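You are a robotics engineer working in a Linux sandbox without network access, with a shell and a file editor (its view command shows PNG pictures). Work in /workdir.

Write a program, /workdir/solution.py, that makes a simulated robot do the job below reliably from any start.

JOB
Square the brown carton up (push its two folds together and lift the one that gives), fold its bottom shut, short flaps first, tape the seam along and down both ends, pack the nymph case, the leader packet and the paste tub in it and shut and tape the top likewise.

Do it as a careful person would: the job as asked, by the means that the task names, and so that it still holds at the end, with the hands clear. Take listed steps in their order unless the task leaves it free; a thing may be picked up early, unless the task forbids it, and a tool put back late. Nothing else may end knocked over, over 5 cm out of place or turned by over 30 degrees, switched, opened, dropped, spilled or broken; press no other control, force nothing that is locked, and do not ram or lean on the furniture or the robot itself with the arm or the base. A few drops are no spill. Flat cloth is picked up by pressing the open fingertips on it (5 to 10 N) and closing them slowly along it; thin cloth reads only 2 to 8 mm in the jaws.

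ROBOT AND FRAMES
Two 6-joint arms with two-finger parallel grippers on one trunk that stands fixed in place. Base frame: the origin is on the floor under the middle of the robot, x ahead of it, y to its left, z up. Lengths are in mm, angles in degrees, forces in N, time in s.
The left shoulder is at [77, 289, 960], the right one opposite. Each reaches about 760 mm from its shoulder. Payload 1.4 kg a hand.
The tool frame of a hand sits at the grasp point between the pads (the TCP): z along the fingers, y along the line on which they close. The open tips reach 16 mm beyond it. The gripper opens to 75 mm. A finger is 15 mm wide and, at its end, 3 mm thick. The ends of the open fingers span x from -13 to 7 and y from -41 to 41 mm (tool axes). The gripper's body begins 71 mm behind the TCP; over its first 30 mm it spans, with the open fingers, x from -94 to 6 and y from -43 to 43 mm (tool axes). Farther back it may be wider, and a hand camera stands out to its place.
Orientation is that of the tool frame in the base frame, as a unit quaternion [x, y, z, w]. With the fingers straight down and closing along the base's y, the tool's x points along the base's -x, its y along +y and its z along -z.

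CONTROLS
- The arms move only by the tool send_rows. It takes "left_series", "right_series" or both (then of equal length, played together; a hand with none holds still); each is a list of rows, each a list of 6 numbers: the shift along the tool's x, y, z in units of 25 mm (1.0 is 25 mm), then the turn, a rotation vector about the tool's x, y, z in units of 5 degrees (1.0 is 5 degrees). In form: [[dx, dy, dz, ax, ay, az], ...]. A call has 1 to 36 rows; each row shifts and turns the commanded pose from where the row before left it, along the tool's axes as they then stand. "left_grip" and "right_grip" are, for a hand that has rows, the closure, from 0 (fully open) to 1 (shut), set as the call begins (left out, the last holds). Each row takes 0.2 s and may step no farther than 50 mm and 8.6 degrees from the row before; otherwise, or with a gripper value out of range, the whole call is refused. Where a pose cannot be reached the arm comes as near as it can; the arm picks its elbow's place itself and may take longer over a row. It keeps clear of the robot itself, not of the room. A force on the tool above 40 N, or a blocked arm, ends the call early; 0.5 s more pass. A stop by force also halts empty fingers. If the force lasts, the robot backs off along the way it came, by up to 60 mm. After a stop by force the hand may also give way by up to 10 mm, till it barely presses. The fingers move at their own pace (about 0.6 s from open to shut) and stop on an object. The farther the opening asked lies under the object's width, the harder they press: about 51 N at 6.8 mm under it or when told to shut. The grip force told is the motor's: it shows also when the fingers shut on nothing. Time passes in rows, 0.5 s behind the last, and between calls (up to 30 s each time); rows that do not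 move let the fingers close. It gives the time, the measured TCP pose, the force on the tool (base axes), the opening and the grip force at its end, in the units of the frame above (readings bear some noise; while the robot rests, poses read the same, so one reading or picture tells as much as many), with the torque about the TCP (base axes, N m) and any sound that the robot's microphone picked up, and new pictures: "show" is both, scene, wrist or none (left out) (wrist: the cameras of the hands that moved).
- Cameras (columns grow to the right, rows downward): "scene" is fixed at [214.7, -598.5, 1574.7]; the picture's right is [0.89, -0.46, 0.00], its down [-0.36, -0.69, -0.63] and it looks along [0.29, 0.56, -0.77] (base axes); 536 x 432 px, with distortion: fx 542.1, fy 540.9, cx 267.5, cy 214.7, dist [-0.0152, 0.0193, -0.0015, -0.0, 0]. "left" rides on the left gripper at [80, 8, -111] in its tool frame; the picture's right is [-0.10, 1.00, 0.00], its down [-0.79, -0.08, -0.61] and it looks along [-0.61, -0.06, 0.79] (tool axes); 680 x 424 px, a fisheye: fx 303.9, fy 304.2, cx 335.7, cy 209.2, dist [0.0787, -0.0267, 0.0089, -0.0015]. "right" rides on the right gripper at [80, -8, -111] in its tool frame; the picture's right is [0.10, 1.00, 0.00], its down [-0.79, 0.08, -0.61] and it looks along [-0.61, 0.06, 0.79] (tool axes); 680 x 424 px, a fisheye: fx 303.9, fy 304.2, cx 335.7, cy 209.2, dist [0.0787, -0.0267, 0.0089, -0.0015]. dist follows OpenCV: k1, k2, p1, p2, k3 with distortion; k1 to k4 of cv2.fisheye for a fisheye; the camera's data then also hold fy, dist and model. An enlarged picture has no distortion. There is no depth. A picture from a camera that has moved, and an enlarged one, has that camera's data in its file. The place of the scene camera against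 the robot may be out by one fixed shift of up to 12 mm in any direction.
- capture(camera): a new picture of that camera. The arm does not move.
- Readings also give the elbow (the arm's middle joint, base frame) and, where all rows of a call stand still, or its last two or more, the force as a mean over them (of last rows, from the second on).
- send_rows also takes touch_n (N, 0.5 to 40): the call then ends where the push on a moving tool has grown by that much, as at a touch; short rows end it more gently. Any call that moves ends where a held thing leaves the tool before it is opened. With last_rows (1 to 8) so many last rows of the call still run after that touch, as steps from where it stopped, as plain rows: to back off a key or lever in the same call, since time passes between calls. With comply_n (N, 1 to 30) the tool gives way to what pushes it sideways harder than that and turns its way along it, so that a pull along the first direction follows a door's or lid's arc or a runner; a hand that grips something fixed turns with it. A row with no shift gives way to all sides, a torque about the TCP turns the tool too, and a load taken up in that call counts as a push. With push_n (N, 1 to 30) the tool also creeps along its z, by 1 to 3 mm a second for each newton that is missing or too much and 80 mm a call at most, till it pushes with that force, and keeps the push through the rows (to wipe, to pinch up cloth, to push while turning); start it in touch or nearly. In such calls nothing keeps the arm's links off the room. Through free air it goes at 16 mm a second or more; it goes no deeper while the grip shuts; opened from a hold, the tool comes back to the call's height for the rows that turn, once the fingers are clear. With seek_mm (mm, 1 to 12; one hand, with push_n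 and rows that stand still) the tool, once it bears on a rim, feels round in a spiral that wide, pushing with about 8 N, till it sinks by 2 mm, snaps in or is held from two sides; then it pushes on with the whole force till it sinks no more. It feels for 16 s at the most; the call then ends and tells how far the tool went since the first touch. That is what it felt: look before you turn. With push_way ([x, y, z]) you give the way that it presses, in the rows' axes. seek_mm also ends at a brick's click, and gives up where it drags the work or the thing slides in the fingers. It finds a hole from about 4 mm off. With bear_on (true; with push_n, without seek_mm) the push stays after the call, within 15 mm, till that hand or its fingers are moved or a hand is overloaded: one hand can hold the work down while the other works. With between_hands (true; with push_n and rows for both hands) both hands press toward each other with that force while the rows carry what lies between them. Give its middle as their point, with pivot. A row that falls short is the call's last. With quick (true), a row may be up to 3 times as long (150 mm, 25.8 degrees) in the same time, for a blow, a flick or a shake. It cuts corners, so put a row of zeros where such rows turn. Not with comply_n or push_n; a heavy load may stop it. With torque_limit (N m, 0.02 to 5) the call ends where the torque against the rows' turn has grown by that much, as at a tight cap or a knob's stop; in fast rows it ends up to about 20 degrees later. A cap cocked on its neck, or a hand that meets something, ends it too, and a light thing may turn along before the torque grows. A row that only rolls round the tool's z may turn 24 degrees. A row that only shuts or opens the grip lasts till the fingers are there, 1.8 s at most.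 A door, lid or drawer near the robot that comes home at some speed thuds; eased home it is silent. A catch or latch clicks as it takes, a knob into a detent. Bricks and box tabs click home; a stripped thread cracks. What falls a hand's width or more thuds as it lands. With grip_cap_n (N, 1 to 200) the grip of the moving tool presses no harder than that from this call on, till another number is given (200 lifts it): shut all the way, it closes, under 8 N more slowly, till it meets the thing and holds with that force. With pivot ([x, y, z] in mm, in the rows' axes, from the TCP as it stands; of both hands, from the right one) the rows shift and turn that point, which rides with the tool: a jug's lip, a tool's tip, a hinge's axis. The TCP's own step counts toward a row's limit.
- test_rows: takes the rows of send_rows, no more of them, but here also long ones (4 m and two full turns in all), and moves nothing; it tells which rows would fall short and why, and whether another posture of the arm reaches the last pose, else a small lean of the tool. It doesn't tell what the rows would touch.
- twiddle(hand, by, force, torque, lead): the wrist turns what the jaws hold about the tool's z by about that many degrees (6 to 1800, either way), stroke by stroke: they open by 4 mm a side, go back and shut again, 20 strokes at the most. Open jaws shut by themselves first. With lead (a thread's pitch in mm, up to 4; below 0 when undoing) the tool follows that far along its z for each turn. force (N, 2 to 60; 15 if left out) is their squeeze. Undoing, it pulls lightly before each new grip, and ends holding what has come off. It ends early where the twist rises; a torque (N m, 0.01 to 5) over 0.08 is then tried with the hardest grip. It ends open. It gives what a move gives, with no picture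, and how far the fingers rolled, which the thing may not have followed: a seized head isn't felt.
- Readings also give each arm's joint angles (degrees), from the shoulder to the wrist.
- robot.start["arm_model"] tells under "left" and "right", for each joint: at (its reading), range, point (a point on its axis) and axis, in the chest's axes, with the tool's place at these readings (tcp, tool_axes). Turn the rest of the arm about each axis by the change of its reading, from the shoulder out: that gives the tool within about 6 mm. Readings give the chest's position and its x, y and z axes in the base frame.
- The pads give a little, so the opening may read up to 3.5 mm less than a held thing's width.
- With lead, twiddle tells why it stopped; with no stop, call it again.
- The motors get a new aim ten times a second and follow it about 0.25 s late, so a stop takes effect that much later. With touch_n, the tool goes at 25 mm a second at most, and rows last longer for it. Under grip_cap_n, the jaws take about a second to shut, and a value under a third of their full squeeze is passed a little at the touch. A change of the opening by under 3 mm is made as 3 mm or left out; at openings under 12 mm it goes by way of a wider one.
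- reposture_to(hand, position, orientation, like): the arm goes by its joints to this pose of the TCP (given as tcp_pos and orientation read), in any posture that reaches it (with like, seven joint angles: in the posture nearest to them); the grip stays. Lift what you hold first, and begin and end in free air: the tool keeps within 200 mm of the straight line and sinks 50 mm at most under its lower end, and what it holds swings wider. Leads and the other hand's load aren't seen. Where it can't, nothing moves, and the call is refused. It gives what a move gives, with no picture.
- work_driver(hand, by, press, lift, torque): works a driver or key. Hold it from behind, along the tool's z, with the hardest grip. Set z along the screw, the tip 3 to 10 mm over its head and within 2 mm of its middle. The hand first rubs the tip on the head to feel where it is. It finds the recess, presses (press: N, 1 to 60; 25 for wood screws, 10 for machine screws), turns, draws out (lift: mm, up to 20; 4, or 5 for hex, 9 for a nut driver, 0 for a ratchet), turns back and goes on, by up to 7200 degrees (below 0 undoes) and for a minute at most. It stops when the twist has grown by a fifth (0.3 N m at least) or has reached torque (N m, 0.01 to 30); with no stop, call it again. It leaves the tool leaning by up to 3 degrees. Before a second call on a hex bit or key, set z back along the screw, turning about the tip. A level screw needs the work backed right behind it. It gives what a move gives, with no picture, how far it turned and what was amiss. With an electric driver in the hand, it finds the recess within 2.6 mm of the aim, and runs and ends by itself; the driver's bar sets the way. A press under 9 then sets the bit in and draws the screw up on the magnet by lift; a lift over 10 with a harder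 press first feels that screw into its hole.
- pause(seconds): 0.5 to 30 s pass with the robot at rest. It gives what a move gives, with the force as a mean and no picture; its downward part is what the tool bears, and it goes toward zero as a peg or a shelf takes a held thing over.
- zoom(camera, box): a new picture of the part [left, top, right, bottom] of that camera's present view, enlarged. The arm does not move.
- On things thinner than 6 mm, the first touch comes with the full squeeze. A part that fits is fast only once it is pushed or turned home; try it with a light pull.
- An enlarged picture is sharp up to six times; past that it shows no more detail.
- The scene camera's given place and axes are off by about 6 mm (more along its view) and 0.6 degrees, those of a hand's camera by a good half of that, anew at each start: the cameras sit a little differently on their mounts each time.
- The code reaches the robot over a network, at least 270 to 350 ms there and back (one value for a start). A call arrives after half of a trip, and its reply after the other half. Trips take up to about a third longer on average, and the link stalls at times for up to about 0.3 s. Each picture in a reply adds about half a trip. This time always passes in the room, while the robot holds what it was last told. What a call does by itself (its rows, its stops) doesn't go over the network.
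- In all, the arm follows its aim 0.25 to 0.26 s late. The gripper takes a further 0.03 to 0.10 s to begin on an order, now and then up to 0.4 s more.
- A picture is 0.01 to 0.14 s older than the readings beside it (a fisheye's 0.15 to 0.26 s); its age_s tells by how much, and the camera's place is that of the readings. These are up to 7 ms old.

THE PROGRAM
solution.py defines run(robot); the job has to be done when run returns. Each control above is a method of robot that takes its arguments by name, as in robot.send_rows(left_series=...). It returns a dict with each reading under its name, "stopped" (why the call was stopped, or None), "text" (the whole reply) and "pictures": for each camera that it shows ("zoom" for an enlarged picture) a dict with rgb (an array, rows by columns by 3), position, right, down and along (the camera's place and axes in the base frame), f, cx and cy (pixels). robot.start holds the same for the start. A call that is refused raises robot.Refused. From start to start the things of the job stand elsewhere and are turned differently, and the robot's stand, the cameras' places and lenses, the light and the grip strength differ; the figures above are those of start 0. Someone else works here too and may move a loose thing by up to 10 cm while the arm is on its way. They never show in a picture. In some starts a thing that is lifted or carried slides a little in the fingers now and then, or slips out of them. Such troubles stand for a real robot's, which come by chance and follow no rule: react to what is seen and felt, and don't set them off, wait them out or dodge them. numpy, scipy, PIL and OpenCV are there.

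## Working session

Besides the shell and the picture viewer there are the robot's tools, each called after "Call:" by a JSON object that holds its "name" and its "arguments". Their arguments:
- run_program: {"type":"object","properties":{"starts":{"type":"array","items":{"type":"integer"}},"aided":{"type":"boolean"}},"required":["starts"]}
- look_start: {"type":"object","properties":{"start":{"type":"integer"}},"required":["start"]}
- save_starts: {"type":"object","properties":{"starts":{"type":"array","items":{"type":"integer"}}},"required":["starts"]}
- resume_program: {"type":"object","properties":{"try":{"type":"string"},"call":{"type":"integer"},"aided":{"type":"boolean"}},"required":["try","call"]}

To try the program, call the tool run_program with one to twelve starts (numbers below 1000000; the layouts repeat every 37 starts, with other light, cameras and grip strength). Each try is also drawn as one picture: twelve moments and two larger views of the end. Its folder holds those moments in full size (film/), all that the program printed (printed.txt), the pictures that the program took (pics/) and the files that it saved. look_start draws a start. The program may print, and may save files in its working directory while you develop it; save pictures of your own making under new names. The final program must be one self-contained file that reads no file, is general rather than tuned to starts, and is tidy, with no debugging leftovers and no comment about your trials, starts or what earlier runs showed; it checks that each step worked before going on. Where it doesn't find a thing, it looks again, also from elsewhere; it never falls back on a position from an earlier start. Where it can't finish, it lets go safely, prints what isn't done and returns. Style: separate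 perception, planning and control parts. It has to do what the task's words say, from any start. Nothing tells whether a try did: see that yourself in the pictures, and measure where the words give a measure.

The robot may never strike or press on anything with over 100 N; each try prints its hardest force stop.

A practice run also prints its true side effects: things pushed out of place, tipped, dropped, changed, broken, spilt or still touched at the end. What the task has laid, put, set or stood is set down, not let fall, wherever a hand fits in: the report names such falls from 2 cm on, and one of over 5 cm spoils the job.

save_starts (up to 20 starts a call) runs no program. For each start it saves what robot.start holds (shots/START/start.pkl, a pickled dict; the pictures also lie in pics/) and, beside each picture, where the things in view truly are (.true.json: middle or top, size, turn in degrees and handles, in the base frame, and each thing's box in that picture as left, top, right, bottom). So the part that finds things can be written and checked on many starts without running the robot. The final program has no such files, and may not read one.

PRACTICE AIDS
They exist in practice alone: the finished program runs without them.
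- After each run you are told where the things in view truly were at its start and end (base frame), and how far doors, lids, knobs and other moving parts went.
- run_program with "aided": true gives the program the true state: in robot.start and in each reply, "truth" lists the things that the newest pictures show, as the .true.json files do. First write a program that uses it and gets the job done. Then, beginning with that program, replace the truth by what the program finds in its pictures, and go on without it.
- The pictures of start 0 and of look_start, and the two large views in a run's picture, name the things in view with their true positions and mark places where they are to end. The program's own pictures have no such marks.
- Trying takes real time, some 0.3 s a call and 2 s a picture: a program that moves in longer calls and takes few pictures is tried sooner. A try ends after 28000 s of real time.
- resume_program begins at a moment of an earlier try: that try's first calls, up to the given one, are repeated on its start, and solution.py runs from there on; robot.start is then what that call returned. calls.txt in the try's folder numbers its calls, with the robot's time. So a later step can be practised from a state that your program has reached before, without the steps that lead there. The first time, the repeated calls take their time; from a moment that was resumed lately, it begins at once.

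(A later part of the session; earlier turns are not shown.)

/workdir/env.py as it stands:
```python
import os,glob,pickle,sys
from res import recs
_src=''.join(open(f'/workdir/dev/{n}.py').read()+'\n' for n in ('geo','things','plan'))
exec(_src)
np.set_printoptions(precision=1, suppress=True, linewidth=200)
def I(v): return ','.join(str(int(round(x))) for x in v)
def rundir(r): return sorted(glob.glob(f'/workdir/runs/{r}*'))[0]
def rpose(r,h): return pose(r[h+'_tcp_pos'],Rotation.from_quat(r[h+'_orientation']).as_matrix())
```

```bash
cd /workdir/dev; sed -n 400,740p job.py; cat stub.py log.py main.py; cat ../mk.sh ../res.py
```

```text
        self.release(self.ready, TAPING_GRASP)


class Job:
    def __init__(self, robot):
        self.rig = Rig(robot)
        self.bench = Bench(self.rig)
        self.items = Items(self.rig, self.bench)
        self.gun = Gun(self.rig, self.bench)

    def place(self, z, turned=0.0):
        x, y, yaw = self.bench.spot
        return placed(x, y, z, yaw + turned)

    def flat_place(self):
        y = min(self.bench.gun_footprint()[:, 1].min() - FOLD - 130, 70)
        return placed(min(np.clip(self.bench.spot[0] + 45, 0, 445), self.bench.ground.back - 135), y, TABLE, 0)

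    def make_room(self):
        self.bench.survey()
        F, goal = self.bench.flat, self.flat_place()
        swept = [footprint(blend(F, goal, t), FLAT_SIZE) for t in np.linspace(0.3, 1, 8)]
        fingers = footprint(goal @ pose((0, -FOLD - 25, 0)), (90, 60))
        self.items.clear(np.vstack(swept + [fingers, footprint(self.place(TABLE), (310, 240))]))

    def fetch_flat(self):
        """Slides the flat carton to where both hands reach its folds, with its bottom flaps near."""
        rig, goal = self.rig, self.flat_place()
        for _ in range(9):
            F = self.bench.see_flat()
            turn = -heading(F[:3, 0])
            if gap(F, goal)[0] < 18 and abs(turn) < 6:
                return F
            turn = np.clip(turn, -50, 50)
            end = pose(pos(goal), rot(Z, turn) @ F[:3, :3])
            ahead = np.clip(372 - min(F[0, 3], goal[0, 3]) + 2 * abs(turn), -30, 38)
            at = {h: (F[:3, :3].T @ rot(Z, -turn / 2) @ vec(ahead, 92 * SIDE[h], 0))[:2] for h in HANDS}
            rig.travel({h: up(slide_pose(h, F, at[h]), 70) for h in HANDS}, SHUT)
            rig.settle({h: up(slide_pose(h, F, at[h]), 18) for h in HANDS}, tries=1)
            path = [short_of(self.bench.ground.back, blend(F, end, t), min(1, 3 * t)) for t in np.linspace(0, 1, 7)]
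            rig.drag({h: [slide_pose(h, P, at[h]) for P in path] for h in HANDS})
            self.bench.flat = path[-1]
        raise Stuck('the flat carton could not be slid into reach')

    def meet_folds(self, F, height):
        """Brings the left fingertips to the foot of their fold and the right ones to the middle of theirs."""
        rig = self.rig

        def beside(clear, z):
            return {h: fold_pose(h, F, SIDE[h] * (FOLD + clear), z[h]) for h in HANDS}

        rig.travel(beside(16, dict(left=90, right=90)), SHUT)
        rig.settle(beside(16, dict(left=18, right=18)), tries=1)
        level = {}
        for h, lift in (('left', 2.0), ('right', height)):
            rig.touch(h, -35 * Z)
            level[h] = min(rig.tip(h, F)[2], 6) + lift
            rig.nudge(h, 14 * Z)
        rig.move(beside(12, {h: level[h] + 2 for h in HANDS}), step=8)
        for inward in (4, 4, 12):
            steps = {h: Z * (level[h] - rig.tip(h, F)[2]) - inward * SIDE[h] * F[:3, 1] for h in HANDS}
            rig.move({h: shifted(rig.aim(h), steps[h]) for h in HANDS}, step=4)
        return {h: apply(inv(F), tip_of(rig.aim(h)))[1:] + (5 * SIDE[h], 0) for h in HANDS}

    def open_folds(self, F, height):
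        """Pushes the two folds together, lifts the right one and leads its wall past upright."""
        rig, tips = self.rig, self.meet_folds(F, height)
        hinge = tips['right'] + (2 * HALF_SHORT, -4)

        def squeeze(hand, force, lift=0.0):
            push = -SIDE[hand] * force * F[:3, 1] - Z * (hand == 'left')
            return pressing(hand, fold_pose(hand, F, *tips[hand] + (0, lift * (hand == 'right'))), push)

        def span():
            return np.linalg.norm(rig.tip('left', F) - rig.tip('right', F))

        rig.follow({h: [squeeze(h, *p) for p in ((5, 0), (12, 0), (18, 5), (20, 24))] for h in HANDS}, step=4, turn=2)
        held, opened = span(), False
        if held > 2 * FOLD - 35:
            rig.move({'left': squeeze('left', 12), 'right': squeeze('right', 16, 45)}, step=4, turn=2)
            log('folds', round(held), round(span()))  #DEV
            rig.move({'left': squeeze('left', 4), 'right': wall_pose(F, hinge, 45)}, step=4, turn=2)
            rig.go('right', wall_pose(F, hinge, 54), wall_pose(F, hinge, 62), step=8)
            opened = span() < held - 20
            log('folds', round(held), round(span()))  #DEV
        if opened:
            self.crease_corners(F, hinge)
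        elif held > 2 * FOLD - 35:
            rig.follow({h: [squeeze(h, 10, 24), squeeze(h, 3, 3)] for h in HANDS}, step=8, turn=3)
        rig.move({h: up(shifted(rig.aim(h), 22 * SIDE[h] * F[:3, 1]), 12) for h in HANDS}, step=12)
        rig.move({h: reachable(h, fold_pose(h, F, SIDE[h] * (FOLD + 25), 190)) for h in HANDS})
        if opened and F[1, 3] < 50:
            ends = ((hinge[0] - 90, 170), (hinge[0] - 90, 50), (-40 - F[1, 3], 50), (-65 - F[1, 3], 60), (-80 - F[1, 3], 190))
            rig.go('right', *[fold_pose('right', F, y, z) for y, z in ends], step=15)
        return opened

    def crease_corners(self, F, hinge):
        """Holds the walls well past upright, twice, so that they spring back to square."""
        for _ in range(2):
            self.rig.go('right', *[wall_pose(F, hinge, a) for a in np.linspace(65, 118, 11)])
            self.rig.wait(30)
            snap(self.rig, 'max')  #DEV
            self.rig.go('right', *[fold_pose('right', F, hinge[0] + y, z) for y, z in ((55, 170), (-90, 175), (-90, 120))], step=15)
            snap(self.rig, 'rest')  #DEV

    def square(self):
        bench = self.bench
        for height in (8.0, 6.5, 9.5, 7.5, 5.0, 11.0, 8.5):
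            F = self.fetch_flat()
            if self.open_folds(F, height):
                bench.flat, bench.carton = None, Carton(lying_tube(F))
                bench.see_carton()
                return
        raise Stuck('the carton did not square up')

    def let_go(self):
        """The right hand leaves the long flap that it pinches."""
        rig = self.rig
        rig.grip('right', 0.5)
        rig.go('right', backed(rig.aim('right'), 70), up(backed(rig.aim('right'), 70), 40))

    def stand_up(self):
        """Stands the tube on its top flaps, turned ahead by as much as the folding turns it back."""
        rig, bench = self.rig, self.bench
        L, C = bench.carton.pose @ pose((bench.carton.offset(), 0, 0)), shifted(self.place(ON_FLAPS, 12), vec(-8, -20, 0))
        rig.travel({'right': up(L @ FLAP_ENTRY, 55)}, {'right': 0.1})
        rig.settle({'right': up(L @ FLAP_ENTRY, 20)}, tries=1)
        rig.go('right', L @ FLAP_ENTRY, L @ upper_flap_grasp(25), step=12, turn=5)
        log('pinch', rig.grip('right', 1))  #DEV
        lifted = shifted(L, vec(0, 10, 50))
        path = [blend(lifted, up(C, 25), t) @ upper_flap_grasp(25 - 25 * t) for t in np.linspace(0, 1, 8)]
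        rig.go('right', path[0], step=10)
        rig.go('right', *path, step=20, turn=5)
        rig.settle({'right': up(C, 18) @ upper_flap_grasp(0)}, tries=1)
        rig.go('right', C @ upper_flap_grasp(0), step=8)
        self.let_go()
        bench.see_carton(pose=C @ pose((15, 0, 0)), shear=12.0)

    def align(self, within=(13, 3.5)):
        """Slides the carton back to the work spot between both hands, if it has wandered off."""
        rig, bench = self.rig, self.bench

        def clamp(C, *how):
            return {h: sliding_pose(h, C, *how) for h in HANDS}

        for _ in range(3):
            C = bench.carton.pose
            goal = self.place(C[2, 3])
            if gap(C, goal)[0] < within[0] and gap(C, goal)[1] < within[1]:
                return
            rig.travel(clamp(C, 0, 45, 110), SHUT)
            rig.settle(clamp(C, 0, 18), tries=1, step=20)
            rig.move(clamp(C), step=6)
            rig.follow({h: [clamp(blend(C, goal, t), 8)[h] for t in np.linspace(0, 1, 4)] for h in HANDS}, step=8, turn=3)
            left, right = (rig.tip(h, goal) for h in HANDS)
            missed = placed((left[0] + right[0]) / 2 + 15, (left[1] + right[1]) / 2, 0, heading(left - right) - 90)
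            rig.move(clamp(goal @ inv(missed), 8), step=6, turn=3)
            rig.follow({h: [clamp(goal, 0, 22)[h], clamp(goal, 0, 50, 120)[h]] for h in HANDS}, step=15)
            bench.see_carton(pose=goal)

    def splay(self):
        """Bends the long flaps outward, so that the short ones pass between them."""
        rig, C = self.rig, self.bench.carton.pose

        def tips(y, z):
            return {h: splay_pose(h, C, y, z) for h in HANDS}

        rig.travel(tips(52, 150), SHUT)
        rig.settle(tips(52, 135), tries=1)
        for y, z, step in ((52, 96, 12), (84, 96, 6), (58, 100, 10), (58, 160, 30)):
            rig.move(tips(y, z), step=step)
        self.bench.see_carton()

    def start_shorts(self):
        """Bends the short flaps in one by one from above, as a squeeze would collapse the loose tube."""
        rig, bench = self.rig, self.bench
        for k, end in enumerate((1, -1)):
            for _ in range(4):
                carton = bench.carton
                first = min(carton.shorts[k], 0)
                if carton.shorts[k] > 22:
                    break
                rig.travel({'left': starting_pose(carton, end, first, lift=45, inward=-12), 'right': parked('right')}, SHUT)
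                rig.settle({'left': starting_pose(carton, end, first, lift=22, inward=-12)}, tries=1)
                presses = zip((first + 5, 12, 20, 30, 45, 60, 72), (3, 5, 6, 6, 6, 6, 6))
                if not rig.go('left', *[starting_pose(carton, end, a, f, inward=5) for a, f in presses], step=4):
                    rig.wait(5)
                    rig.go('left', *[starting_pose(carton, end, a) for a in (60, 45, 30)], step=15)
                rig.go('left', starting_pose(carton, end, 25, lift=50), step=15)
                squared = carton.pose @ pose(R=rot(Z, -0.6 * carton.shear))
                bench.see_carton(pose=squared, shear=2.0, shorts=tuple(np.where(np.arange(2) == k, 38, carton.shorts)))
            else:
                raise Stuck('a short flap does not bend in')

    def fold_shorts(self):
        """Folds both short flaps far past level, so that they spring back no farther than level."""
        rig, bench = self.rig, self.bench
        for _ in range(4):
            self.align((28, 10))
            C, now = bench.carton.pose, dict(zip(HANDS, bench.carton.shorts))
            rig.travel({h: short_pose(h, C, min(now[h], 60) - 22, lift=62) for h in HANDS}, SHUT)
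            rig.settle({h: short_pose(h, C, now[h] - 22) for h in HANDS}, tries=1, step=15)
            angles = [*np.arange(min(now.values()) + 5, 141, 15), 150, 160]
            folds = {h: [short_pose(h, C, max(a, now[h]), np.interp(a, (0, 22, 75, 85, 140, 160), (0, 5.5, 5.5, 4, 4, 6))) for a in angles] for h in HANDS}
            if not rig.follow(folds, step=5):
                rig.wait(20)
                rig.follow({h: [short_pose(h, C, a) for a in (130, 105, 80, 55)] for h in HANDS}, step=15)
            rig.move({h: short_pose(h, C, 55, lift=70) for h in HANDS}, step=20)
            if min(bench.see_carton(shorts=(92.0, 92.0)).shorts) > 85:
                return
            if min(bench.carton.shorts) < 40:
                self.splay()
        raise Stuck('the short flaps do not stay down')

    def fold_long(self, side, now):
        """Creases a long flap from above; the left hand keeps the carton from sliding away from the first."""
        rig, C = self.rig, self.bench.carton.pose
        backed_up, now = side < 0 and now < 15, min(now, 0)
        over = long_pose(C, side, now, lift=60 if side > 0 else 35, inward=-12)
        beside = sliding_pose('left', C, 0, 18)
        aside = [reachable('left', shifted(beside, v)) for v in (vec(15, 80, 25), vec(30, 170, 130))]
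        rig.travel({'left': aside[1] if backed_up else parked('left'), 'right': over}, SHUT)
        if backed_up:
            rig.go('left', aside[0])
            rig.settle({'left': beside}, tries=1, step=20)
            rig.go('left', sliding_pose('left', C, 0, 1), step=8)
        rig.settle({'right': long_pose(C, side, now, lift=22, inward=-12)}, tries=1)
        start = ((now + 2, 2), (now / 2 + 5, 4), (12, 6), (20, 8), (30, 8))
        rest = ((45, 8), (60, 8), (75, 8), (90, 8)) if side < 0 else ((45, 8), (60, 11), (72, 12), (82, 12))
        for presses in (start, rest):
            if rig.go('right', *[long_pose(C, side, a, f, inward=5 * (0 < a < (99 if side < 0 else 40))) for a, f in presses], step=8):
                break
            if backed_up and presses is start:
                rig.go('left', beside, *aside)
        rig.wait(5)
        rig.go('right', reachable('right', long_pose(C, side, 90, lift=85)), step=15)

    def fold_longs(self):
        bench = self.bench
        for _ in range(5):
            left, right = bench.carton.longs
            if min(left, right) >= 38:
                return
            self.align((28, 10))
            self.fold_long(*((-1, right) if right < 38 else (1, left)))
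            bench.see_carton(longs=(left if right < 38 else 50.0, 50.0))
        raise Stuck('the long flaps do not fold in')

    def hold_longs(self):
        """Holds both long flaps down with the right hand; tells whether they are level."""
        rig, bench, C = self.rig, self.bench, self.bench.carton.pose
        aside = watching('left', pos(C) + 50 * Z, -62, 55, 450)
        rig.travel({'left': aside, 'right': hold_pose(C, 130, 38)}, {'right': 1})
        rig.settle({'right': hold_pose(C, 110, 38)}, tries=1)
        rig.go('right', *[hold_pose(C, *p) for p in ((80, 35, 8), (65, 28, 12), (55, 18, 14), (49, 18, 14))], step=8)
        held = fit_carton([rig.view(h) for h in HANDS], bench.carton._replace(longs=(90.0, 90.0)))
        bench.carton = held or bench.carton
        return held is not None and min(held.longs) > 78

    def tape_seam(self):
        """One go at taping; tells which of the strip's three parts were laid."""
        rig, gun = self.rig, self.gun
        laid = np.zeros(3, bool)
        gun.lay_ready()
        try:
            if self.hold_longs() and gun.take(TAPING_GRASP):
                laid = gun.tape()
                gun.put_down()
        except Dropped:
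            rig.lift('left', 40)
        if rig.tip('right', self.bench.carton.pose)[2] < 100:
            rig.lift('right', 110, step=20)
        return laid

    def close_end(self):
        self.fold_shorts()
        laid = np.zeros(3, bool)
        for _ in range(4):
            self.fold_longs()
            self.align()
            laid |= self.tape_seam()
            C = self.bench.see_carton(longs=(90.0, 90.0) if laid.any() else (55.0, 55.0)).pose
            self.bench.watch({'left': watching('left', apply(C, (100, 0, 20)), heading(C[:3, 0]) - 125, 55, 260)})  #DEV
            if laid.all() and min(self.bench.carton.longs) > 80:
                return
        raise Stuck('the tape does not hold the seam')

    def close_bottom(self):
        self.start_shorts()
        self.close_end()

    def turn_over(self):
        """Tips the carton onto its far end with both hands, then stands it on its bottom with the left."""
        rig, bench = self.rig, self.bench
        C, (x, y, _) = bench.carton.pose, bench.spot
        end = placed(min(max(x - 25, 385), bench.ground.back - 181), y, TABLE, 5)

        def clamp(angle, force=0.0, clear=0.0, lift=0.0):
            return {h: up(clamp_pose(h, C, end, angle, force, clear), lift) for h in HANDS}

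        rig.travel(clamp(0, 0, 18, 50), SHUT)
        rig.settle(clamp(0, 0, 18), tries=1, step=15)
        rig.move(clamp(0), step=5)
        angles = (0, 5, 10, 15, 22, 30, 38, 45, 52, 60, 66, 72, 78, 84, 90)
        rig.follow({h: [clamp(a, 12)[h] for a in angles] for h in HANDS}, step=8, turn=4)
        rig.move(clamp(90, 0, 18), step=6)
        rig.move({h: reachable(h, T) for h, T in clamp(90, 0, 40, 60).items()})
        lying = end @ pose((LONG_HINGE + FLAP, 0, 103.5), rot(Y, -90))
        N = swung(bench.see_carton(pose=lying, shorts=(0.0, 0.0), longs=(0.0, 0.0), legs=90.0).pose, -22)
        C = self.place(ON_BOTTOM)
        grasp = side_flap_grasp(N, C)
        rig.travel({'left': up(N @ backed(grasp, 48), 120), 'right': parked('right')}, {'left': 0.1})
        rig.settle({'left': N @ backed(grasp, 48)}, tries=1)
        rig.settle({'left': N @ grasp}, tries=1, step=12)
        log('pinch', rig.grip('left', 1))  #DEV
        rig.go('left', *[righting(N, C, t) @ grasp for t in np.linspace(0, 1, 9)], step=15, turn=5)
        rig.settle({'left': righting(N, C, 1) @ grasp}, tries=1)
        rig.go('left', C @ grasp, step=6)
        rig.grip('left', 0.5)
        rig.go('left', backed(rig.aim('left'), 45))
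        bench.see_carton(pose=C)

    def pack(self):
        self.splay()
        for name in (CASE, PACKET, TUB):
            self.items.stow(name)
        self.align()

    def steps(self):
        return [('make room for the carton', self.make_room),
                ('square the carton up', self.square),
                ('stand it bottom up', self.stand_up),
                ('lay the tape gun ready', self.gun.lay_ready),
                ('shut and tape the bottom', self.close_bottom),
                ('turn the carton over', self.turn_over),
                ('pack the items', self.pack),
                ('shut and tape the top', self.close_end),
                ('put the tape gun back', lambda: self.gun.lay(self.gun.home))]

from collections import namedtuple
class Carton(namedtuple('Carton','pose shear shorts longs legs',defaults=(0.0,(0.0,0.0),(0.0,0.0),0.0))):
    def offset(self): return -HALF_SHORT*sin(self.shear)
class View:
    def __init__(s,pic,tcp,hand,width): s.pic,s.tcp,s.hand,s.width=pic,tcp,hand,width; s.id=len(SEEN)-1
def find_flat(views): return record('find_flat',views,(),true_flat(views))
def find_gun(views,guess=None): return record('find_gun',views,(guess,),true_gun(views,guess))
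def find_item(views,name,guess=None): return record('find_item',views,(name,guess),true_item(views,name,guess))
def fit_carton(views,guess,steady=False): return record('fit_carton',views,(tuple(guess),steady),true_carton(views,guess))
def find_roller(view,carton,guess): return record('find_roller',[view],(tuple(carton),guess),true_roller(view,carton,guess))
class Ground:
    def __init__(s,views,loose):
        record('Ground',views,(loose,),None); t=merged(views)['scrap tray']['centre']
        s.tray=vec(*t[:2]); s.edge=t[0]-185; s.back=merged(views).get('carton leaflet',{'centre':[t[0]+230]})['centre'][0]-120
    def room(s,P):
        q=np.abs(P-s.tray)-(42,52)
        r=np.abs(P-s.tray+(0,200))-(55,55)
        return min((P[:,0]-s.edge).min(),np.linalg.norm(np.maximum(q,0),axis=1).min(),np.linalg.norm(np.maximum(r,0),axis=1).min(),(P[:,1]-(s.tray[1]-340)).min(),(s.tray[0]+np.where(P[:,1]<s.tray[1]+20,70,330)-P[:,0]).min())
import builtins, pickle
np.set_printoptions(precision=1, suppress=True, linewidth=200)
_LOG = open('log.txt', 'w'); _REC = open('rec.pkl', 'wb'); SEEN=[]; _N=[0]
def log(*a): builtins.print(*a, file=_LOG, flush=True)
def I(v): return ','.join(str(int(round(x))) for x in v)
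def dump(*a): pickle.dump(a,_REC); _REC.flush()
def trace(g, hands):
    import sys
    r = g.last; s = ''; f=sys._getframe(1)
    while f.f_locals.get('self') is g: f=f.f_back
    dump('move',dict(g.sent),{k:v for k,v in r.items() if k not in('pictures','text','truth')},f.f_code.co_name,f.f_lineno,dict(g.trim))
    for h in hands:
        P, A = g.pose(h), g.aim(h)
        s += f" {h[0]} {I(pos(P))} d{I(pos(P)-pos(A))} r{I(rotvec(P@inv(A)))} F{I(r[h+'_force'])} w{g.width(h):.0f} m{joints(h,g.sent[h])[1]:.0f}"
    st = str(r['stopped'] or '')
    st = ('touch' if 'changed by as much' in st else '!STOP '+st[:110]) if st else ''
    extra = ['!'+l[:12]+l[-90:] for l in r['text'].split('\n') if any(k in l for k in ('fell short', 'falls short', 'out of reach'))]
    log(f"#{r['clock']:.0f} {f.f_code.co_name}{s} {st} {' '.join(extra)[:150]} {r.get('heard','')}")
def seen(g,hand,reply):
    T={t['name']:t for t in reply.get('truth',[])}; SEEN.append(T); _N[0]=g
    dump('view',hand,g.pose(hand),g.width(hand),T,g.last['clock'],{h:g.pose(h) for h in HANDS})
def merged(views):
    T={}
    for v in views: T.update(SEEN[v.id])
    return T
def record(fn,views,args,res):
    dump('call',fn,[v.id for v in views],args,tuple(res) if isinstance(res,tuple) else res)
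    log('  >',fn,args[0] if fn=='find_item' else '',show(res)); return res
def show(r):
    if r is None: return 'None'
    if isinstance(r,tuple): return show(r[0])+f' sh{r[1]:.0f} S{I(r[2])} L{I(r[3])}'
    if r.shape==(4,4):
        k=0 if abs(r[2,0])<0.7 else 1
        return I(pos(r))+f' yaw{heading(r[:3,k]):.0f}'
    return I(r)
def true_flat(views):
    T=merged(views)
    if 'brown carton' in T:
        t=T['brown carton']; return placed(*t['centre'][:2],TABLE,t['yaw']+90)@pose((0,-70,0))
    for n,y in (('brown carton back wall',-70),('brown carton left wall',100)):
        if n in T:
            t=T[n]; return placed(*t['centre'][:2],TABLE,heading(t['axis'])+180)@pose((0,-y,0))
def true_gun(views,guess):
    t=merged(views).get('red tape gun')
    if t is None and guess is not None:
        r=_N[0].robot.capture(camera='scene'); dump('skip'); t={t['name']:t for t in r.get('truth',[])}.get('red tape gun')
        if t is None: log('  gun not listed'); return guess
    return None if t is None else placed(*t['centre'],t['yaw'])@pose(-GUN_MIDDLE)
def true_item(views,name,guess):
    t=merged(views).get(name)
    if t is None: return None
    yaw=t['yaw']
    if guess is not None: yaw=heading(guess[:3,0])+(0 if name==TUB else wrap(yaw-heading(guess[:3,0]),180))
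    return placed(*t['centre'],yaw)
def true_carton(views,guess):
    T={k.replace('brown carton','c'):v for k,v in merged(views).items()}
    ws=[k for k in ('c left wall','c right wall','c back wall') if k in T]
    if not ws: return None
    w=T[ws[0]]['now']; w=180-w if 'back' in ws[0] else w
    if w<45: return None
    loc={'c':(70*cos(w),72*sin(w),0),'c back wall':(-70*cos(w),-72*sin(w),0),'c left wall':(102,0,0),'c right wall':(-102,0,0)}
    ks=[k for k in loc if k in T]
    if len(ks)<2: return None
    A=np.array([loc[k] for k in ks],float); B=np.array([T[k]['centre'] for k in ks])
    R=Rotation.align_vectors(np.vstack([B-B.mean(0),150*vec(*T[ws[0]]['axis'])]),np.vstack([A-A.mean(0),150*Z]))[0].as_matrix()
    K=pose(B.mean(0)-R@A.mean(0),R); e='bottom'; sh=90-w; names=('left','right')
    if K[:3,2]@guess.pose[:3,2]<0: K=K@pose(R=rot(Y,180)); e='top'; sh=-sh; names=names[::-1]
    f=lambda n,d: T.get(f'c {n} {e} flap',{'now':d})['now']
    tilt=np.linalg.norm(rotvec(rot(Z,-heading((K[:3,:3]@guess.pose[:3,:3].T)[:,0]))@K[:3,:3]@guess.pose[:3,:3].T))
    if tilt>3: log('  ! tilt',round(tilt))
    if tilt>25: return None
    return Carton(K,sh,tuple(f(n,d) for n,d in zip(names,guess.shorts)),tuple(f(n,d) for n,d in zip(('front','back'),guess.longs)),guess.legs)
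def true_roller(view,carton,guess):
    g=_N[0]; t=SEEN[view.id].get('red tape gun')
    if t is None:
        r=g.robot.capture(camera='left'); dump('skip'); t={t['name']:t for t in r.get('truth',[])}.get('red tape gun')
    if t is None: return None
    U=g.pose('left')@inv(TAPING_GRASP)
    a=unit(apply(U,(-235.5,33.5,0))-apply(U,GUN_MIDDLE)); b=unit(vec(*t['handles'][0])-vec(*t['centre']))
    R=from_rotvec(np.degrees(np.cross(a,b)))@U[:3,:3]
    log('   guess',I(guess))
    return apply(inv(carton.pose),vec(*t['centre'])-R@GUN_MIDDLE)
def snap(g,tag,cam='scene'):
    r=g.robot.capture(camera=cam); dump('skip'); T={t['name'].replace('brown carton','c'):t for t in r.get('truth',[])}
    f=lambda n: '%.0f'%T[n]['now'] if n in T else '-'
    log('  snap',tag,'w',f('c left wall'),f('c right wall'),*[e[0]+' '+'/'.join(f(f'c {n} {e} flap') for n in ('left','right','front','back')) for e in ('bottom','top')],*[I(T[k]['centre']) for k in ('c left wall','c right wall') if k in T])
Rig.seen=seen
def run(robot):
    import traceback
    job=Job(robot); steps=job.steps(); first=0
    if STATE:
        S=pickle.loads(bytes.fromhex(STATE)); first=S['k']
        job.rig.sent,job.rig.trim=S['sent'],S['trim']; job.gun.home,job.gun.ready=S['home'],S.get('ready')
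        for k,v in S['bench'].items(): setattr(job.bench,k,v)
        if job.bench.carton is not None: job.bench.carton=Carton(*job.bench.carton)
        job.bench.ground=Ground.__new__(Ground); job.bench.ground.__dict__=S['ground']
    if 'experiment' in globals(): steps[first]=('exp',lambda: experiment(job))
    for k,(name,step) in list(enumerate(steps))[first:LAST]:
        b=job.bench
        if k:
            job.rig.wait(0.5)
            dump('state',dict(k=k,clock=job.rig.last['clock'],sent=job.rig.sent,trim=job.rig.trim,home=job.gun.home,ready=job.gun.ready,ground=b.ground.__dict__,bench=dict(flat=b.flat,gun=b.gun,carton=None if b.carton is None else tuple(b.carton),spot=b.spot,items=b.items)))
        log('==',k,name)
        try: step()
        except Exception: log('!!',traceback.format_exc()[-600:]); print('failed',name); return
    log('== done')
#!/bin/bash
cd /workdir; for f in "$@"; do cat dev/$f.py; echo; done > solution.py; python3 -m py_compile solution.py
"""res.py RUN STEP[@CLOCK] [LAST] -> dev/resume.py ; res.py - 0 LAST for a fresh run"""
import sys,glob,pickle
def recs(d):
    f=open(d+'/rec.pkl','rb')
    while True:
        try: yield pickle.load(f)
        except EOFError: return
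if __name__=='__main__':
    last=int(sys.argv[3]) if len(sys.argv)>3 else 99; st=''
    if sys.argv[1]!='-':
        d=sorted(glob.glob(f'/workdir/runs/{sys.argv[1]}*'))[0]; k,_,t=sys.argv[2].partition('@')
        if t:
            for r in recs(d):
                if r[0]=='state':
                    if r[1]['clock']>float(t)+.3: break
                    S=r[1]
                if r[0]=='move':
                    if r[2]['clock']>float(t)+.3: break
                    S['sent']=r[1]
                    if len(r)>5: S['trim']=r[5]
                if r[0]=='call' and r[4] is not None:
                    if r[1]=='fit_carton': S['bench'].update(carton=r[4],flat=None)
                    if r[1]=='find_gun': S['bench']['gun']=r[4]
            S['k']=int(k); S['clock']=float(t)
        else: S=[r[1] for r in recs(d) if r[0]=='state' and r[1]['k']==int(k)][0]
        st=pickle.dumps(S).hex()
        L=[l.split() for l in open(d+'/calls.txt') if l.split() and l.split()[0].isdigit()]
        print(d.split('/')[-1],min(L,key=lambda l:abs(float(l[1])-S['clock'])))
    open('/workdir/dev/resume.py','w').write(f'STATE={st!r}\nLAST={last}\n')
```

```bash
cd /workdir/dev; cat rig.py plan.py; cat ../data.py
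```

```text
# ---------------------------------------------------------------- control: moving the arms

class Stuck(Exception):
    """A step could not be done."""


class Dropped(Stuck):
    """A thing has left the fingers."""


class Rig:
    """Moves the arms along paths of absolute poses, trimmed for the sag of the soft joints."""

    def __init__(self, robot):
        self.robot = robot
        self.last = robot.start
        self.sent = {h: self.pose(h) for h in HANDS}
        self.trim = {h: np.eye(4) for h in HANDS}
        self.heard = ''

    def pose(self, hand):
        R = Rotation.from_quat(self.last[hand + '_orientation']).as_matrix()
        return pose(self.last[hand + '_tcp_pos'], R)

    def width(self, hand):
        return self.last[hand + '_gripper_width']

    def tip(self, hand, T):
        """Where the fingertips are in the frame T."""
        return apply(inv(T), tip_of(self.pose(hand)))

    def trimmed(self, hand, T):
        return pose(pos(T) + pos(self.trim[hand]), self.trim[hand][:3, :3] @ T[:3, :3])

    def aim(self, hand):
        """The pose last asked of the hand."""
        T, trim = self.sent[hand], self.trim[hand]
        return pose(pos(T) - pos(trim), trim[:3, :3].T @ T[:3, :3])

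    def note(self, reply):
        self.last = reply
        self.heard += str(reply.get('heard', ''))

    def listen(self):
        """The sounds since the last time."""
        heard, self.heard = self.heard, ''
        return heard

    def view(self, hand):
        reply = self.robot.capture(camera=hand)
        self.seen(hand, reply)  #DEV
        return View(reply['pictures'][hand], self.pose(hand), hand, self.width(hand))

    def wait(self, seconds):
        self.note(self.robot.pause(seconds=seconds))

    def send(self, paths, grips=None, **options):
        """Plays one row for each commanded pose; returns why it stopped, if it did."""
        args = {h + '_grip': float(g) for h, g in (grips or {}).items()}
        for hand, path in paths.items():
            steps = [inv(A) @ B for A, B in zip([self.sent[hand]] + path, path)]
            args[hand + '_series'] = [np.r_[pos(S) / 25, rotvec(S) / 5].tolist() for S in steps]
        lag = {h: pos(self.pose(h)) - pos(self.sent[h]) for h in paths}
        self.note(self.robot.send_rows(**args, **options))
        stopped = self.last['stopped'] or next((k for k in self.last if 'out of reach' in k), None)
        for hand, path in paths.items():
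            if 'is now the measured one' in (stopped or ''):
                self.sent[hand] = self.pose(hand)
            elif stopped:
                path = [self.sent[hand]] + path
                fine = [blend(A, B, t) for A, B in zip(path, path[1:]) for t in np.linspace(0, 1, 11)]
                here = shifted(self.pose(hand), -lag[hand])
                self.sent[hand] = min(fine, key=lambda T: np.hypot(*gap(T, here)))
            else:
                self.sent[hand] = path[-1]
        trace(self, paths)  #DEV
        arrived = all(np.hypot(*gap(self.sent[h], path[-1])) < 9 for h, path in paths.items())
        return None if arrived and not self.last['stopped'] else stopped

    def follow(self, paths, grips=None, step=35.0, turn=8.0, **options):
        """Moves the hands together through their lists of poses."""
        paths = {h: [self.trimmed(h, T) for T in path] for h, path in paths.items()}
        rows = {h: [] for h in paths}
        before = {h: self.sent[h] for h in paths}
        for k in range(max(map(len, paths.values()))):
            goal = {h: path[min(k, len(path) - 1)] for h, path in paths.items()}
            gaps = [gap(before[h], goal[h]) for h in paths]
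            n = max(1, math.ceil(max(max(d / step, a / turn) for d, a in gaps)))
            for h in paths:
                rows[h] += [blend(before[h], goal[h], (i + 1) / n) for i in range(n)]
            before = goal
        for i in range(0, len(next(iter(rows.values()))), 36):
            stopped = self.send({h: r[i:i + 36] for h, r in rows.items()}, grips, **options)
            if stopped:
                return stopped
        return None

    def move(self, goals, grips=None, **options):
        return self.follow({h: [T] for h, T in goals.items()}, grips, **options)

    def travel(self, goals, grips=None, **options):
        """Moves through free air by the joints, so that none of them runs into its limit."""
        goals = {h: reachable(h, T, 4) for h, T in goals.items()}
        if not self.follow({h: by_joints(h, self.aim(h), T) for h, T in goals.items()}, grips, **options):
            return
        for hand, T in goals.items():
            if gap(self.aim(hand), T)[0] > 25:
                self.lift(hand, 50)
                self.go(hand, *by_joints(hand, self.aim(hand), T), **options)
                if gap(self.aim(hand), T)[0] > 25:
                    raise Stuck(f'the way of the {hand} hand is blocked')

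    def go(self, hand, *path, grip=None, **options):
        return self.follow({hand: list(path)}, None if grip is None else {hand: grip}, **options)

    def nudge(self, hand, v, **options):
        return self.go(hand, shifted(self.aim(hand), v), **options)

    def lift(self, hand, height, **options):
        return self.go(hand, reachable(hand, up(self.aim(hand), height), 4), **options)

    def settle(self, goals, within=2.0, tries=2, **options):
        """Goes to poses in free air and trims the commands till the readings agree."""
        if any(np.hypot(*gap(self.aim(h), T)) > 0.5 for h, T in goals.items()):
            if self.move(goals, **options):
                return False
        for _ in range(tries):
            off = {h: T for h, T in goals.items()
                   if np.hypot(*gap(self.pose(h), T)) > within and np.linalg.norm(self.last[h + '_force']) < 10}
            if not off:
                break
            for h in off:
                here, sent = self.pose(h), self.sent[h]
                lead = pose(np.clip(pos(sent) - pos(here), -30, 30), sent[:3, :3] @ here[:3, :3].T)
                self.trim[h] = blend(self.trim[h], lead, 0.9)
            self.move(off)
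        return True

    def drag(self, paths):
        """Draws a thing along under the fingertips, till the readings say that they have arrived."""
        for hand, path in paths.items():
            self.touch(hand, pos(path[0]) - 8 * Z - pos(self.aim(hand)))
            paths[hand] = [up(T, np.clip(self.aim(hand)[2, 3] - path[0][2, 3], -8, 8)) for T in path]
        self.follow({h: dragging(h, path) for h, path in paths.items()}, step=10)
        for _ in range(2):
            short = {h: (tip_of(path[-1]) - tip_of(self.pose(h))) * (1, 1, 0) for h, path in paths.items()}
            if max(map(np.linalg.norm, short.values())) > 6:
                self.move({h: shifted(self.aim(h), short[h]) for h in paths}, step=8)
        self.follow({h: [up(path[-1], 8), up(path[-1], 90)] for h, path in paths.items()}, step=20)

    def touch(self, hand, v, newtons=3.0):
        """Moves by v at most, till the hand meets something."""
        return bool(self.nudge(hand, v, step=10, touch_n=newtons))

    def grip(self, hand, closure, newtons=200):
        self.send({hand: [self.sent[hand]]}, {hand: closure}, grip_cap_n=newtons)
        return self.width(hand)

# ---------------------------------------------------------------- planning: poses of the hands

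def up(T, height):
    return shifted(T, Z * height)


def backed(T, distance):
    return T @ pose((0, 0, -distance))


def leaning(toward_x, toward_y, camera=180.0):
    """Fingers that point down and lean toward x and y; the camera rides at this heading."""
    return from_rotvec(vec(toward_y, -toward_x, 0)) @ rot(Z, camera - 180) @ DOWN


def margin(hand, *poses):
    return min(joints(hand, T)[1] for T in poses)


def reachable(hand, T, wanted=6.0):
    """The pose leant about its fingertips, away from the shoulder, as far as the arm needs."""
    axis = np.cross(tip_of(T) - shoulder(hand), Z)
    best = T
    for lean in range(3, 40, 3):
        if margin(hand, best) >= wanted:
            break
        leant = tip_at(tip_of(T), rot(axis, lean) @ T[:3, :3])
        best = max(best, leant, key=lambda P: margin(hand, P))
    return best


def by_joints(hand, A, B):
    """A path on which the joints turn evenly and the tool does not dip below both ends."""
    a, b = joints(hand, A)[0], joints(hand, B)[0]
    path = [forward(hand, a + t * (b - a))[0] for t in np.linspace(0, 1, 9)[1:-1]]
    low = min(A[2, 3], B[2, 3])
    return [up(T, max(0.0, low - T[2, 3])) for T in path] + [B]


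def dragging(hand, path, force=5.0):
    """Commands that press the fingertips down along a path and overcome the friction of what they drag."""
    ways = [np.zeros(3)] + [unit(tip_of(B) - tip_of(A) + 1e-6) for A, B in zip(path, path[1:])]
    return [pressing(hand, T, force * (0.55 * way - Z)) for T, way in zip(path, ways)]


def watching(hand, target, bearing, slant, distance):
    """The pose that shows the target above the fingers, seen along this bearing and slant."""
    sight = rot(Z, bearing) @ vec(sin(slant), 0, -cos(slant))
    R = rot(Z, bearing) @ leaning(slant - 22, 0)
    poses = [reachable(hand, pose(target - d * sight - R @ vec(80, 8 * SIDE[hand], -111), R), 4)
             for d in np.arange(distance, 220, -25)]
    return next((T for T in poses if margin(hand, T) > 3), poses[0])


def viewpoints(hands, target):
    """A first and a second choice of poses from which to look at a target."""
    if len(hands) > 1:
        return [{h: watching(h, target, -SIDE[h] * 62, *how) for h in hands} for how in ((47, 385), (56, 420))]
    hand, = hands
    away = (target - shoulder(hand))[:2]
    slant, distance = (np.interp(np.linalg.norm(away), (250, 700), ends) for ends in ((25, 55), (320, 390)))
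    return [{hand: watching(hand, target, heading(away) - SIDE[hand] * turn, slant, distance + more)}
            for turn, more in ((10, 0), (35, 50))]


def surveying(hand, x, y, bearing):
    return pose((x, SIDE[hand] * y, TABLE + 305), rot(Z, -SIDE[hand] * bearing) @ leaning(10, 0))


OVERVIEW = ((330, 490, 70), (245, 430, 0), (280, 170, 25))
SECOND_OVERVIEW = ((300, 400, 0), (400, 300, 80), (250, 120, -20))


def parked(hand):
    return surveying(hand, 280, 380, 0)


def work_spot(edge, back):
    """Where the carton is shut: well on the table, clear of what stands behind, in reach of both arms.

    The seam runs to the right of the right forearm, so that the tape gun passes it.
    """
    x = max(edge + 73, min(405, back - 210), 352)
    y = np.interp(x, (352, 448), (55, 22)) + np.clip(0.9 * (x + 210 - back), 0, 42)
    return vec(x, y, heading(vec(x, y, 0) - shoulder('right')) - 11.5)


# the flat carton

def slide_pose(hand, F, at):
    """Fingertips on the flat carton, at this point of it."""
    tip = apply(F, np.r_[at, 11])
    return reachable(hand, tip_at(tip, rot(Z, heading(tip - shoulder(hand))) @ leaning(30, 0)), 15)


def short_of(back, F, share):
    """The flat carton's pose, drawn back by this share of what it would run into the thing behind."""
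    return shifted(F, -X * share * max(0.0, footprint(F, FLAT_SIZE)[:, 0].max() + 12 - back))


def fold_pose(hand, F, y, z):
    """Shut fingertips beside a fold of the flat carton."""
    return F @ tip_at(vec(0, y, z), leaning(0, -35 * SIDE[hand]))


def wall_pose(F, hinge, angle, radius=130.0):
    """The right fingertips behind the wall that rises about this hinge."""
    return fold_pose('right', F, hinge[0] - radius * cos(angle), hinge[1] + radius * sin(angle))


def lying_tube(F):
    """The carton's frame once it is squared up where it lay flat."""
    return F @ pose((0, 35, HALF_SHORT + 2), np.column_stack([Y, -Z, -X]))


def upper_flap_grasp(bend):
    """The right hand's pinch on the lying tube's upper flap, which is bent up by so much."""
    hinge = pose((0, -68, LONG_HINGE))
    grasp = pose((-12, -68, 84), frame(vec(1, 0, -1), vec(-1, 0, -1)))
    return hinge @ pose(R=rot(X, bend)) @ inv(hinge) @ grasp


FLAP_ENTRY = pose((-22, -70, 115), upper_flap_grasp(42)[:3, :3])


# the flaps

def splay_pose(hand, C, y, z):
    """Fingertips inside a long flap."""
    R = rot(Y, -10 if hand == 'left' else -20) @ rot(X, -25 * SIDE[hand]) @ DOWN
    return reachable(hand, C @ tip_at(vec(-40, SIDE[hand] * y, z), R))


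def short_pose(hand, C, angle, force=0.0, lift=0.0):
    """Fingertips on the outside of a short flap that is folded by this angle."""
    lean = np.interp(angle, (80, 125, 160), (-10, -5, -4 if hand == 'left' else 4))
    R = rot(Z, 180 * (hand == 'right')) @ leaning(lean, np.interp(angle, (80, 130), (-25, -22)), 90)
    out = SIDE[hand] * X
    along, normal = Z * cos(angle) - out * sin(angle), out * cos(angle) + Z * sin(angle)
    tip = out * HALF_LONG + Z * (SHORT_HINGE + lift) + 43 * along + 8.5 * normal
    T = reachable(hand, C @ tip_at(tip, R), 8)
    return pressing(hand, T, -force * C[:3, :3] @ normal)


def ramp(C, side, slope, y, z, x, roll):
    """The right fingers' sloping backs laid across the carton, with their tips on this side."""
    back = unit(vec(0, -side, math.tan(math.radians(slope))))
    R = rot(back, roll) @ frame(back, Z) @ frame(vec(-cos(39), 0, -sin(39)), -Z).T
    return C @ pose(vec(x, side * y, z) - R @ vec(-10, 0, TIP), R)


def stretch(C):
    """How far the right arm has to reach for the carton, from 0 to 1."""
    return float(np.clip((C[0, 3] - 400) / 60, 0, 1))


def starting_pose(carton, end, angle, force=0.0, lift=0.0, inward=0.0):
    """The left fingers' backs on the free edge of the short flap at this end."""
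    E = carton.pose @ placed(end * HALF_LONG, 0, 0, -90 * end - 0.8 * carton.shear) @ pose((0, -HALF_LONG, 0))
    y = HALF_LONG - FLAP * sin(angle) + BOARD * cos(angle)
    z = SHORT_HINGE + FLAP * cos(angle) + BOARD * sin(angle)
    slope = float(np.interp(angle, (-20, 0, 25, 70), (42, 28, 28, 8)))
    T = ramp(E, 1, slope, y + 24 - inward, z + lift - 24 * math.tan(math.radians(slope)), 0, 15 * end)
    slant = float(np.interp(angle, (25, 55), (15, 0)))
    return pressing('left', T, -force * E[:3, :3] @ vec(0, sin(slant), cos(slant)), apply(E, (0, y, z)))


def long_pose(C, side, angle, force=0.0, lift=0.0, inward=0.0):
    """The right fingers' backs on the free edge of a long flap; the one on side -1 goes first."""
    y = HALF_SHORT - FLAP * sin(angle) + BOARD * cos(angle)
    z = LONG_HINGE + FLAP * cos(angle) + BOARD * sin(angle)
    if side < 0:
        x, level, least, roll = 0, (50, 88), np.interp(angle, (30, 75), (60, 85)), np.interp(angle, (30, 70), (-35, -22))
    else:
        x, level, least, roll = 30, (20, 50), 38, 35 + 8 * stretch(C)
    slope = float(np.interp(angle, (-25, 0, *level), (48, 30, 28, 2 + 2 * side)))
    reach = max(least, y + 24)
    T = ramp(C, side, slope, reach - inward, z + lift - (reach - y) * math.tan(math.radians(slope)), x, roll)
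    slant = float(np.interp(angle, (25, 55), (18, 0)))
    push = -force * C[:3, :3] @ vec(0, side * sin(slant), cos(slant))
    return pressing('right', T, push, apply(C, (x, side * y, z)))


def hold_pose(C, z, reach, force=0.0):
    """The right fingers across the far half of the seam, on both long flaps."""
    turned = C @ placed(50, 0, 0, stretch(C) * np.interp(reach, (-90, 18), (-14, 0)))
    T = ramp(turned, 1, 7, reach, z, 0, 20 + stretch(C) * np.interp(z, (67, 110), (0, 10)))
    return pressing('right', T, -force * Z, apply(C, (50, 0, SHUT_FACE)))


def steady_pose(C, lift=0.0, force=0.0):
    """The right fingertips on the shut carton beside the seam, with the camera on the seam."""
    T = ramp(C, 1, 16, -42, SHUT_FACE + lift, -20, 10)
    return pressing('right', T, -force * Z)


# moving the carton and turning it over

def sliding_pose(hand, C, force=0.0, clear=0.0, lift=0.0):
    """Fingertips on a long wall of the standing carton."""
    tip = vec(-15, SIDE[hand] * (74.5 + clear), 18 + lift)
    T = reachable(hand, C @ tip_at(tip, rot(Y, 10 if hand == 'left' else -30) @ rot(X, -38 * SIDE[hand]) @ DOWN))
    return pressing(hand, T, -SIDE[hand] * force * C[:3, 1])


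def clamp_pose(hand, C, end, angle, force=0.0, clear=0.0):
    """Fingertips on a long wall while the carton is tipped over its far edge, which ends at end."""
    edge = blend(C @ pose((103, 0, TABLE - ON_FLAPS)), end, min(1, angle / 60))
    lift = np.interp(angle, (0, 30, 50, 65, 72, 90), (0, 0, 15, 15, 0, -6))
    tip = Z * lift + rot(Y, angle) @ vec(-186, SIDE[hand] * (74.5 + clear), 136)
    pitch = 0.8 * (np.clip(angle, 30, 70) - 50) - (5 if hand == 'left' else 25)
    T = reachable(hand, edge @ tip_at(tip, rot(Y, pitch) @ rot(X, -38 * SIDE[hand]) @ DOWN))
    return pressing(hand, T, -SIDE[hand] * force * edge[:3, 1])


def righting(lying, C, t):
    """The carton's pose on its way from lying on an end wall to standing at C."""
    tilt, yaw = 90 * (1 - t), heading(lying[:3, 1]) - 90
    p = pos(lying) + t * (pos(C) - pos(lying))
    p[2] = TABLE + 103.5 * sin(tilt) + 50 * cos(tilt) + 22
    return pose(p, rot(Z, yaw + t * (heading(C[:3, 0]) - yaw)) @ rot(Y, -tilt))


def swung(lying, deg):
    """The lying carton turned about the edge of its left flap."""
    edge = pose(apply(lying, (0, 72, 94)))
    return edge @ pose(R=rot(Z, deg)) @ inv(edge) @ lying


def side_flap_grasp(lying, C):
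    """The left hand's pinch on the side flap of the lying carton, as steep as the arm's reach allows."""
    def grasp(lean):
        return pose((20 + max(0, 18 - lean), 72, 94), rot(Y, lean) @ DOWN)

    def ease(lean):
        ends = lying @ backed(grasp(lean), 48), righting(lying, C, 1) @ backed(grasp(lean), 35)
        return min(margin('left', *ends), 8) + 0.1 * lean

    return grasp(max(range(-12, 31, 3), key=ease))


# the tape gun

CARRY_GRASP = pose((-200, 33.5, -3), leaning(10, 0))
TAPING_GRASP = pose((-195, 33.5, -3), leaning(5, 0) @ rot(Z, 180))


def gun_ready(edge, back, home):
    """How the gun must lie, near its own place, for the left hand to take it with the camera toward the roller."""
    inward = max(0.0, 375 - apply(home, GUN_MIDDLE)[1])
    x = min(max(445, edge + 125) + 0.4 * inward, back - 105)
    return placed(x, 420 - inward, GUN_LEVEL, -62 - 0.12 * inward) @ pose(-GUN_MIDDLE)


def gun_way(back, A, B):
    """The lying gun's poses from A to B, just over the table and short of what stands behind."""
    def at(t):
        U = blend(A @ pose(GUN_MIDDLE), B @ pose(GUN_MIDDLE), t) @ pose(-GUN_MIDDLE)
        over = max(0.0, apply(U, GUN_OUTLINE)[:, 0].max() + 22 - back)
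        return shifted(U, vec(-over * min(1, 5 * t, 5 - 5 * t), 0, 12))

    return [at(t) for t in np.linspace(0, 1, 11)]


def gun_move(back, A, B):
    """A grasp and the way along which it brings the gun from A to B, or as far as the wrist turns."""
    for share in (1, 0.75, 0.5, 0.3):
        way = gun_way(back, A, blend(A @ pose(GUN_MIDDLE), B @ pose(GUN_MIDDLE), share) @ pose(-GUN_MIDDLE))
        for grasp in (CARRY_GRASP, TAPING_GRASP):
            if margin('left', *[U @ grasp for U in way], up(A @ grasp, 50), up(way[-1] @ grasp, 40)) > 3:
                return grasp, way
    return None, None


def gun_pose(C, roller, pitch):
    """The gun with its roller at this point of the carton and its handle raised by pitch ahead of it."""
    back, side = vec(-cos(pitch), 0, -sin(pitch)), vec(-sin(pitch), 0, cos(pitch))
    return C @ pose(roller, np.column_stack([back, side, np.cross(back, side)]))


def taping_pose(C, roller, pitch, push=(0, 0)):
    """The left hand's command for that, bearing the gun and pushing along the carton's x and z."""
    U = gun_pose(C, roller, pitch)
    loads = [(GUN_WEIGHT * Z, apply(U, (-130, 48, 0))), (C[:3, :3] @ vec(push[0], 0, push[1]), pos(U))]
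    return loaded('left', U @ TAPING_GRASP, loads)


# the contents

# name: (grasp point off the middle, y of the fingers in the carton, side of the camera, z of the foot)
STOWAGE = {CASE: (34, 42, 1, -44), PACKET: (16, -43, -1, -17), TUB: (0, 43, 1, -17)}
GRIP_DEPTH = 16.0
GRASP_REACH = 470.0


def item_grasps(name, offset):
    """Upright grasps across an item, in its frame."""
    tip = vec(-offset, 0, SIZE[name][2] / 2 - GRIP_DEPTH)
    return [pose(R=rot(Z, a)) @ tip_at(tip, DOWN) for a in range(0, 360, 15 if name == TUB else 180)]


def item_grasp(name, A, offset):
    """The grasp that suits the right arm best, or None if the item is out of its reach."""
    def ease(T):
        return min(margin('right', T, up(T, 60)), 25) - 0.02 * abs(joints('right', T)[0][5])

    best = max((A @ T for T in item_grasps(name, offset)), key=ease)
    return best if margin('right', best, up(best, 60)) > 3 else None


def drag_pose(name, A, lift=0.0):
    """The right fingertips on top of an item."""
    tip = pos(A) + Z * (SIZE[name][2] / 2 + lift)
    return reachable('right', tip_at(tip, rot(Z, heading(tip - shoulder('right'))) @ leaning(35, 0)), 12)


def drag_way(name, A, room):
    """The shift that brings a far item within the arm's grasp along the roomiest way."""
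    outline, inward = footprint(A, SIZE[name]), heading(shoulder('right') - pos(A))
    options = []
    for turn in range(-75, 76, 15):
        least = 15.0
        for length in range(40, 300, 20):
            v = rot(Z, inward + turn) @ X * length
            least = min(least, room(outline + v[:2]))
            radius = np.linalg.norm((pos(A) + v - shoulder('right'))[:2])
            far = radius > GRASP_REACH
            options.append((10 * least - 0.2 * length - 0.3 * abs(turn) - far * (100 + radius / 2), tuple(v)))
            if not far:
                break
    return vec(*max(options)[1])


def free_place(name, A, grasp, room):
    """The best place to set a held item down, filling up from the far right, and the room round it."""
    best = -np.inf, A, 0.0
    for radius in range(250, 460, 20):
        for azimuth in range(-39, 24, 3):
            p = shoulder('right') + rot(Z, azimuth) @ X * radius
            for turn in (0, -45, 45):
                B = placed(p[0], p[1], A[2, 3], azimuth + turn + heading(A[:3, 0]) - heading((A @ grasp)[:3, 0]) + 180)
                free = min(room(footprint(B, SIZE[name])), 30)
                score = free - 0.08 * azimuth - 0.02 * abs(turn) - 0.01 * abs(radius - 360)
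                if score > best[0] and margin('right', B @ grasp, up(B @ grasp, 80)) > 10:
                    best = score, B, free
    return best[1:]


def stowing_pose(name, C, z):
    """The right hand over an item's place in the carton, with its fingertips at height z."""
    _, y, camera, _ = STOWAGE[name]
    y *= np.interp(z, (30, 150), (1, 0.6))
    return reachable('right', C @ tip_at(vec(0, y, z), leaning(0, 0, 90 * camera)), 3)


def footprint(T, size):
    """Points that cover a thing's outline on the table."""
    grid = [np.linspace(-s / 2, s / 2, int(s / 20) + 2) for s in size[:2]]
    return apply(T, [(x, y, 0) for x in grid[0] for y in grid[1]])[:, :2]


def distance(a, b):
    return float(np.sqrt(((a[:, None] - b[None]) ** 2).sum(2).min()))

import json,re
from env import *
SEEN=[]
exec(open('/workdir/dev/cam.py').read())
def loadpic(f):
    p=json.load(open(f[:-4]+'.json')); p['rgb']=cv2.imread(f)[:,:,::-1].copy(); return p
class Run:
    def __init__(s,name):
        s.dir=rundir(name); s.name=s.dir.split('/')[-1]
        fs=sorted((f for f in glob.glob(s.dir+'/pics/*.png') if not os.path.basename(f).startswith('000')),key=lambda f:int(os.path.basename(f).split('_')[0]))
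        s.meta=[]; s.calls=[]; k=0; step=0
        for r in recs(s.dir):
            if r[0]=='view': s.meta.append((fs[k],r,step)); k+=1
            elif r[0]=='skip': k+=1
            elif r[0]=='state': step=r[1]['k']
            elif r[0]=='call': s.calls.append((*r[1:],step))
    def view(s,i):
        f,r,step=s.meta[i]; assert r[1] in f,(f,r[1])
        v=View(loadpic(f),r[2],r[1],r[3]); v.truth=r[4]; v.clock=r[5]; v.file=f; v.step=step; v.poses=r[6] if len(r)>6 else None; v.id=i
        return v
def orthoview(v,x0,x1,y0,y1,z=TABLE,mm=2.0):
    xs=np.arange(x1,x0,-mm); ys=np.arange(y1,y0,-mm)
    G=np.stack(np.broadcast_arrays(xs[:,None],ys[None,:],z),-1).astype(float)
    uv=v.project(G).astype(np.float32)
    return cv2.remap(v.rgb[:,:,::-1].copy(),uv[...,0],uv[...,1],cv2.INTER_LINEAR)
def grid(im,x1,y1,mm,step=100):
    for x in range(0,x1,step):
        r=int((x1-x)/mm); cv2.line(im,(0,r),(im.shape[1],r),(255,255,0),1) if 0 else None; cv2.putText(im,str(x),(2,r+4),0,0.35,(0,255,255),1)
        for y in range(-1000,y1,step):
            c=int((y1-y)/mm); cv2.circle(im,(c,r),1,(0,255,255),-1)
    for y in range(-1000,y1,step): cv2.putText(im,str(y),(int((y1-y)/mm)-10,10),0,0.35,(0,255,255),1)
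    return im
import collections,time
for _n in ('fit','eyes'): exec(compile(open(f'/workdir/dev/{_n}.py').read(),_n+'.py','exec'))
def draw(fit,k,scale=1):
    v=fit.views[k]; im=np.clip(v.rgb[:,:,::-1]*1.15,0,255).astype(np.uint8); im=cv2.resize(im,None,fx=scale,fy=scale)
    o=fit.outlines(4)[k]; faces=fit.shape(fit.params)[0]
    if len(o):
        p,n=o.image(faces,fit.camera(k)); s=o.support(faces,fit.camera(k))
        for q,a in zip(p,s): cv2.circle(im,tuple(np.rint((q+.5)*scale-.5).astype(int)),1,(0,255,0) if a>0 else (255,0,255),-1)
    return im
def sheet(ims,cols,name='view/a.png',scale=1):
    ims=[cv2.resize(i,None,fx=scale,fy=scale,interpolation=cv2.INTER_AREA) for i in ims]; ims+=[0*ims[0]]*(-len(ims)%cols)
    cv2.imwrite(name,np.vstack([np.hstack(ims[k:k+cols]) for k in range(0,len(ims),cols)]))
```

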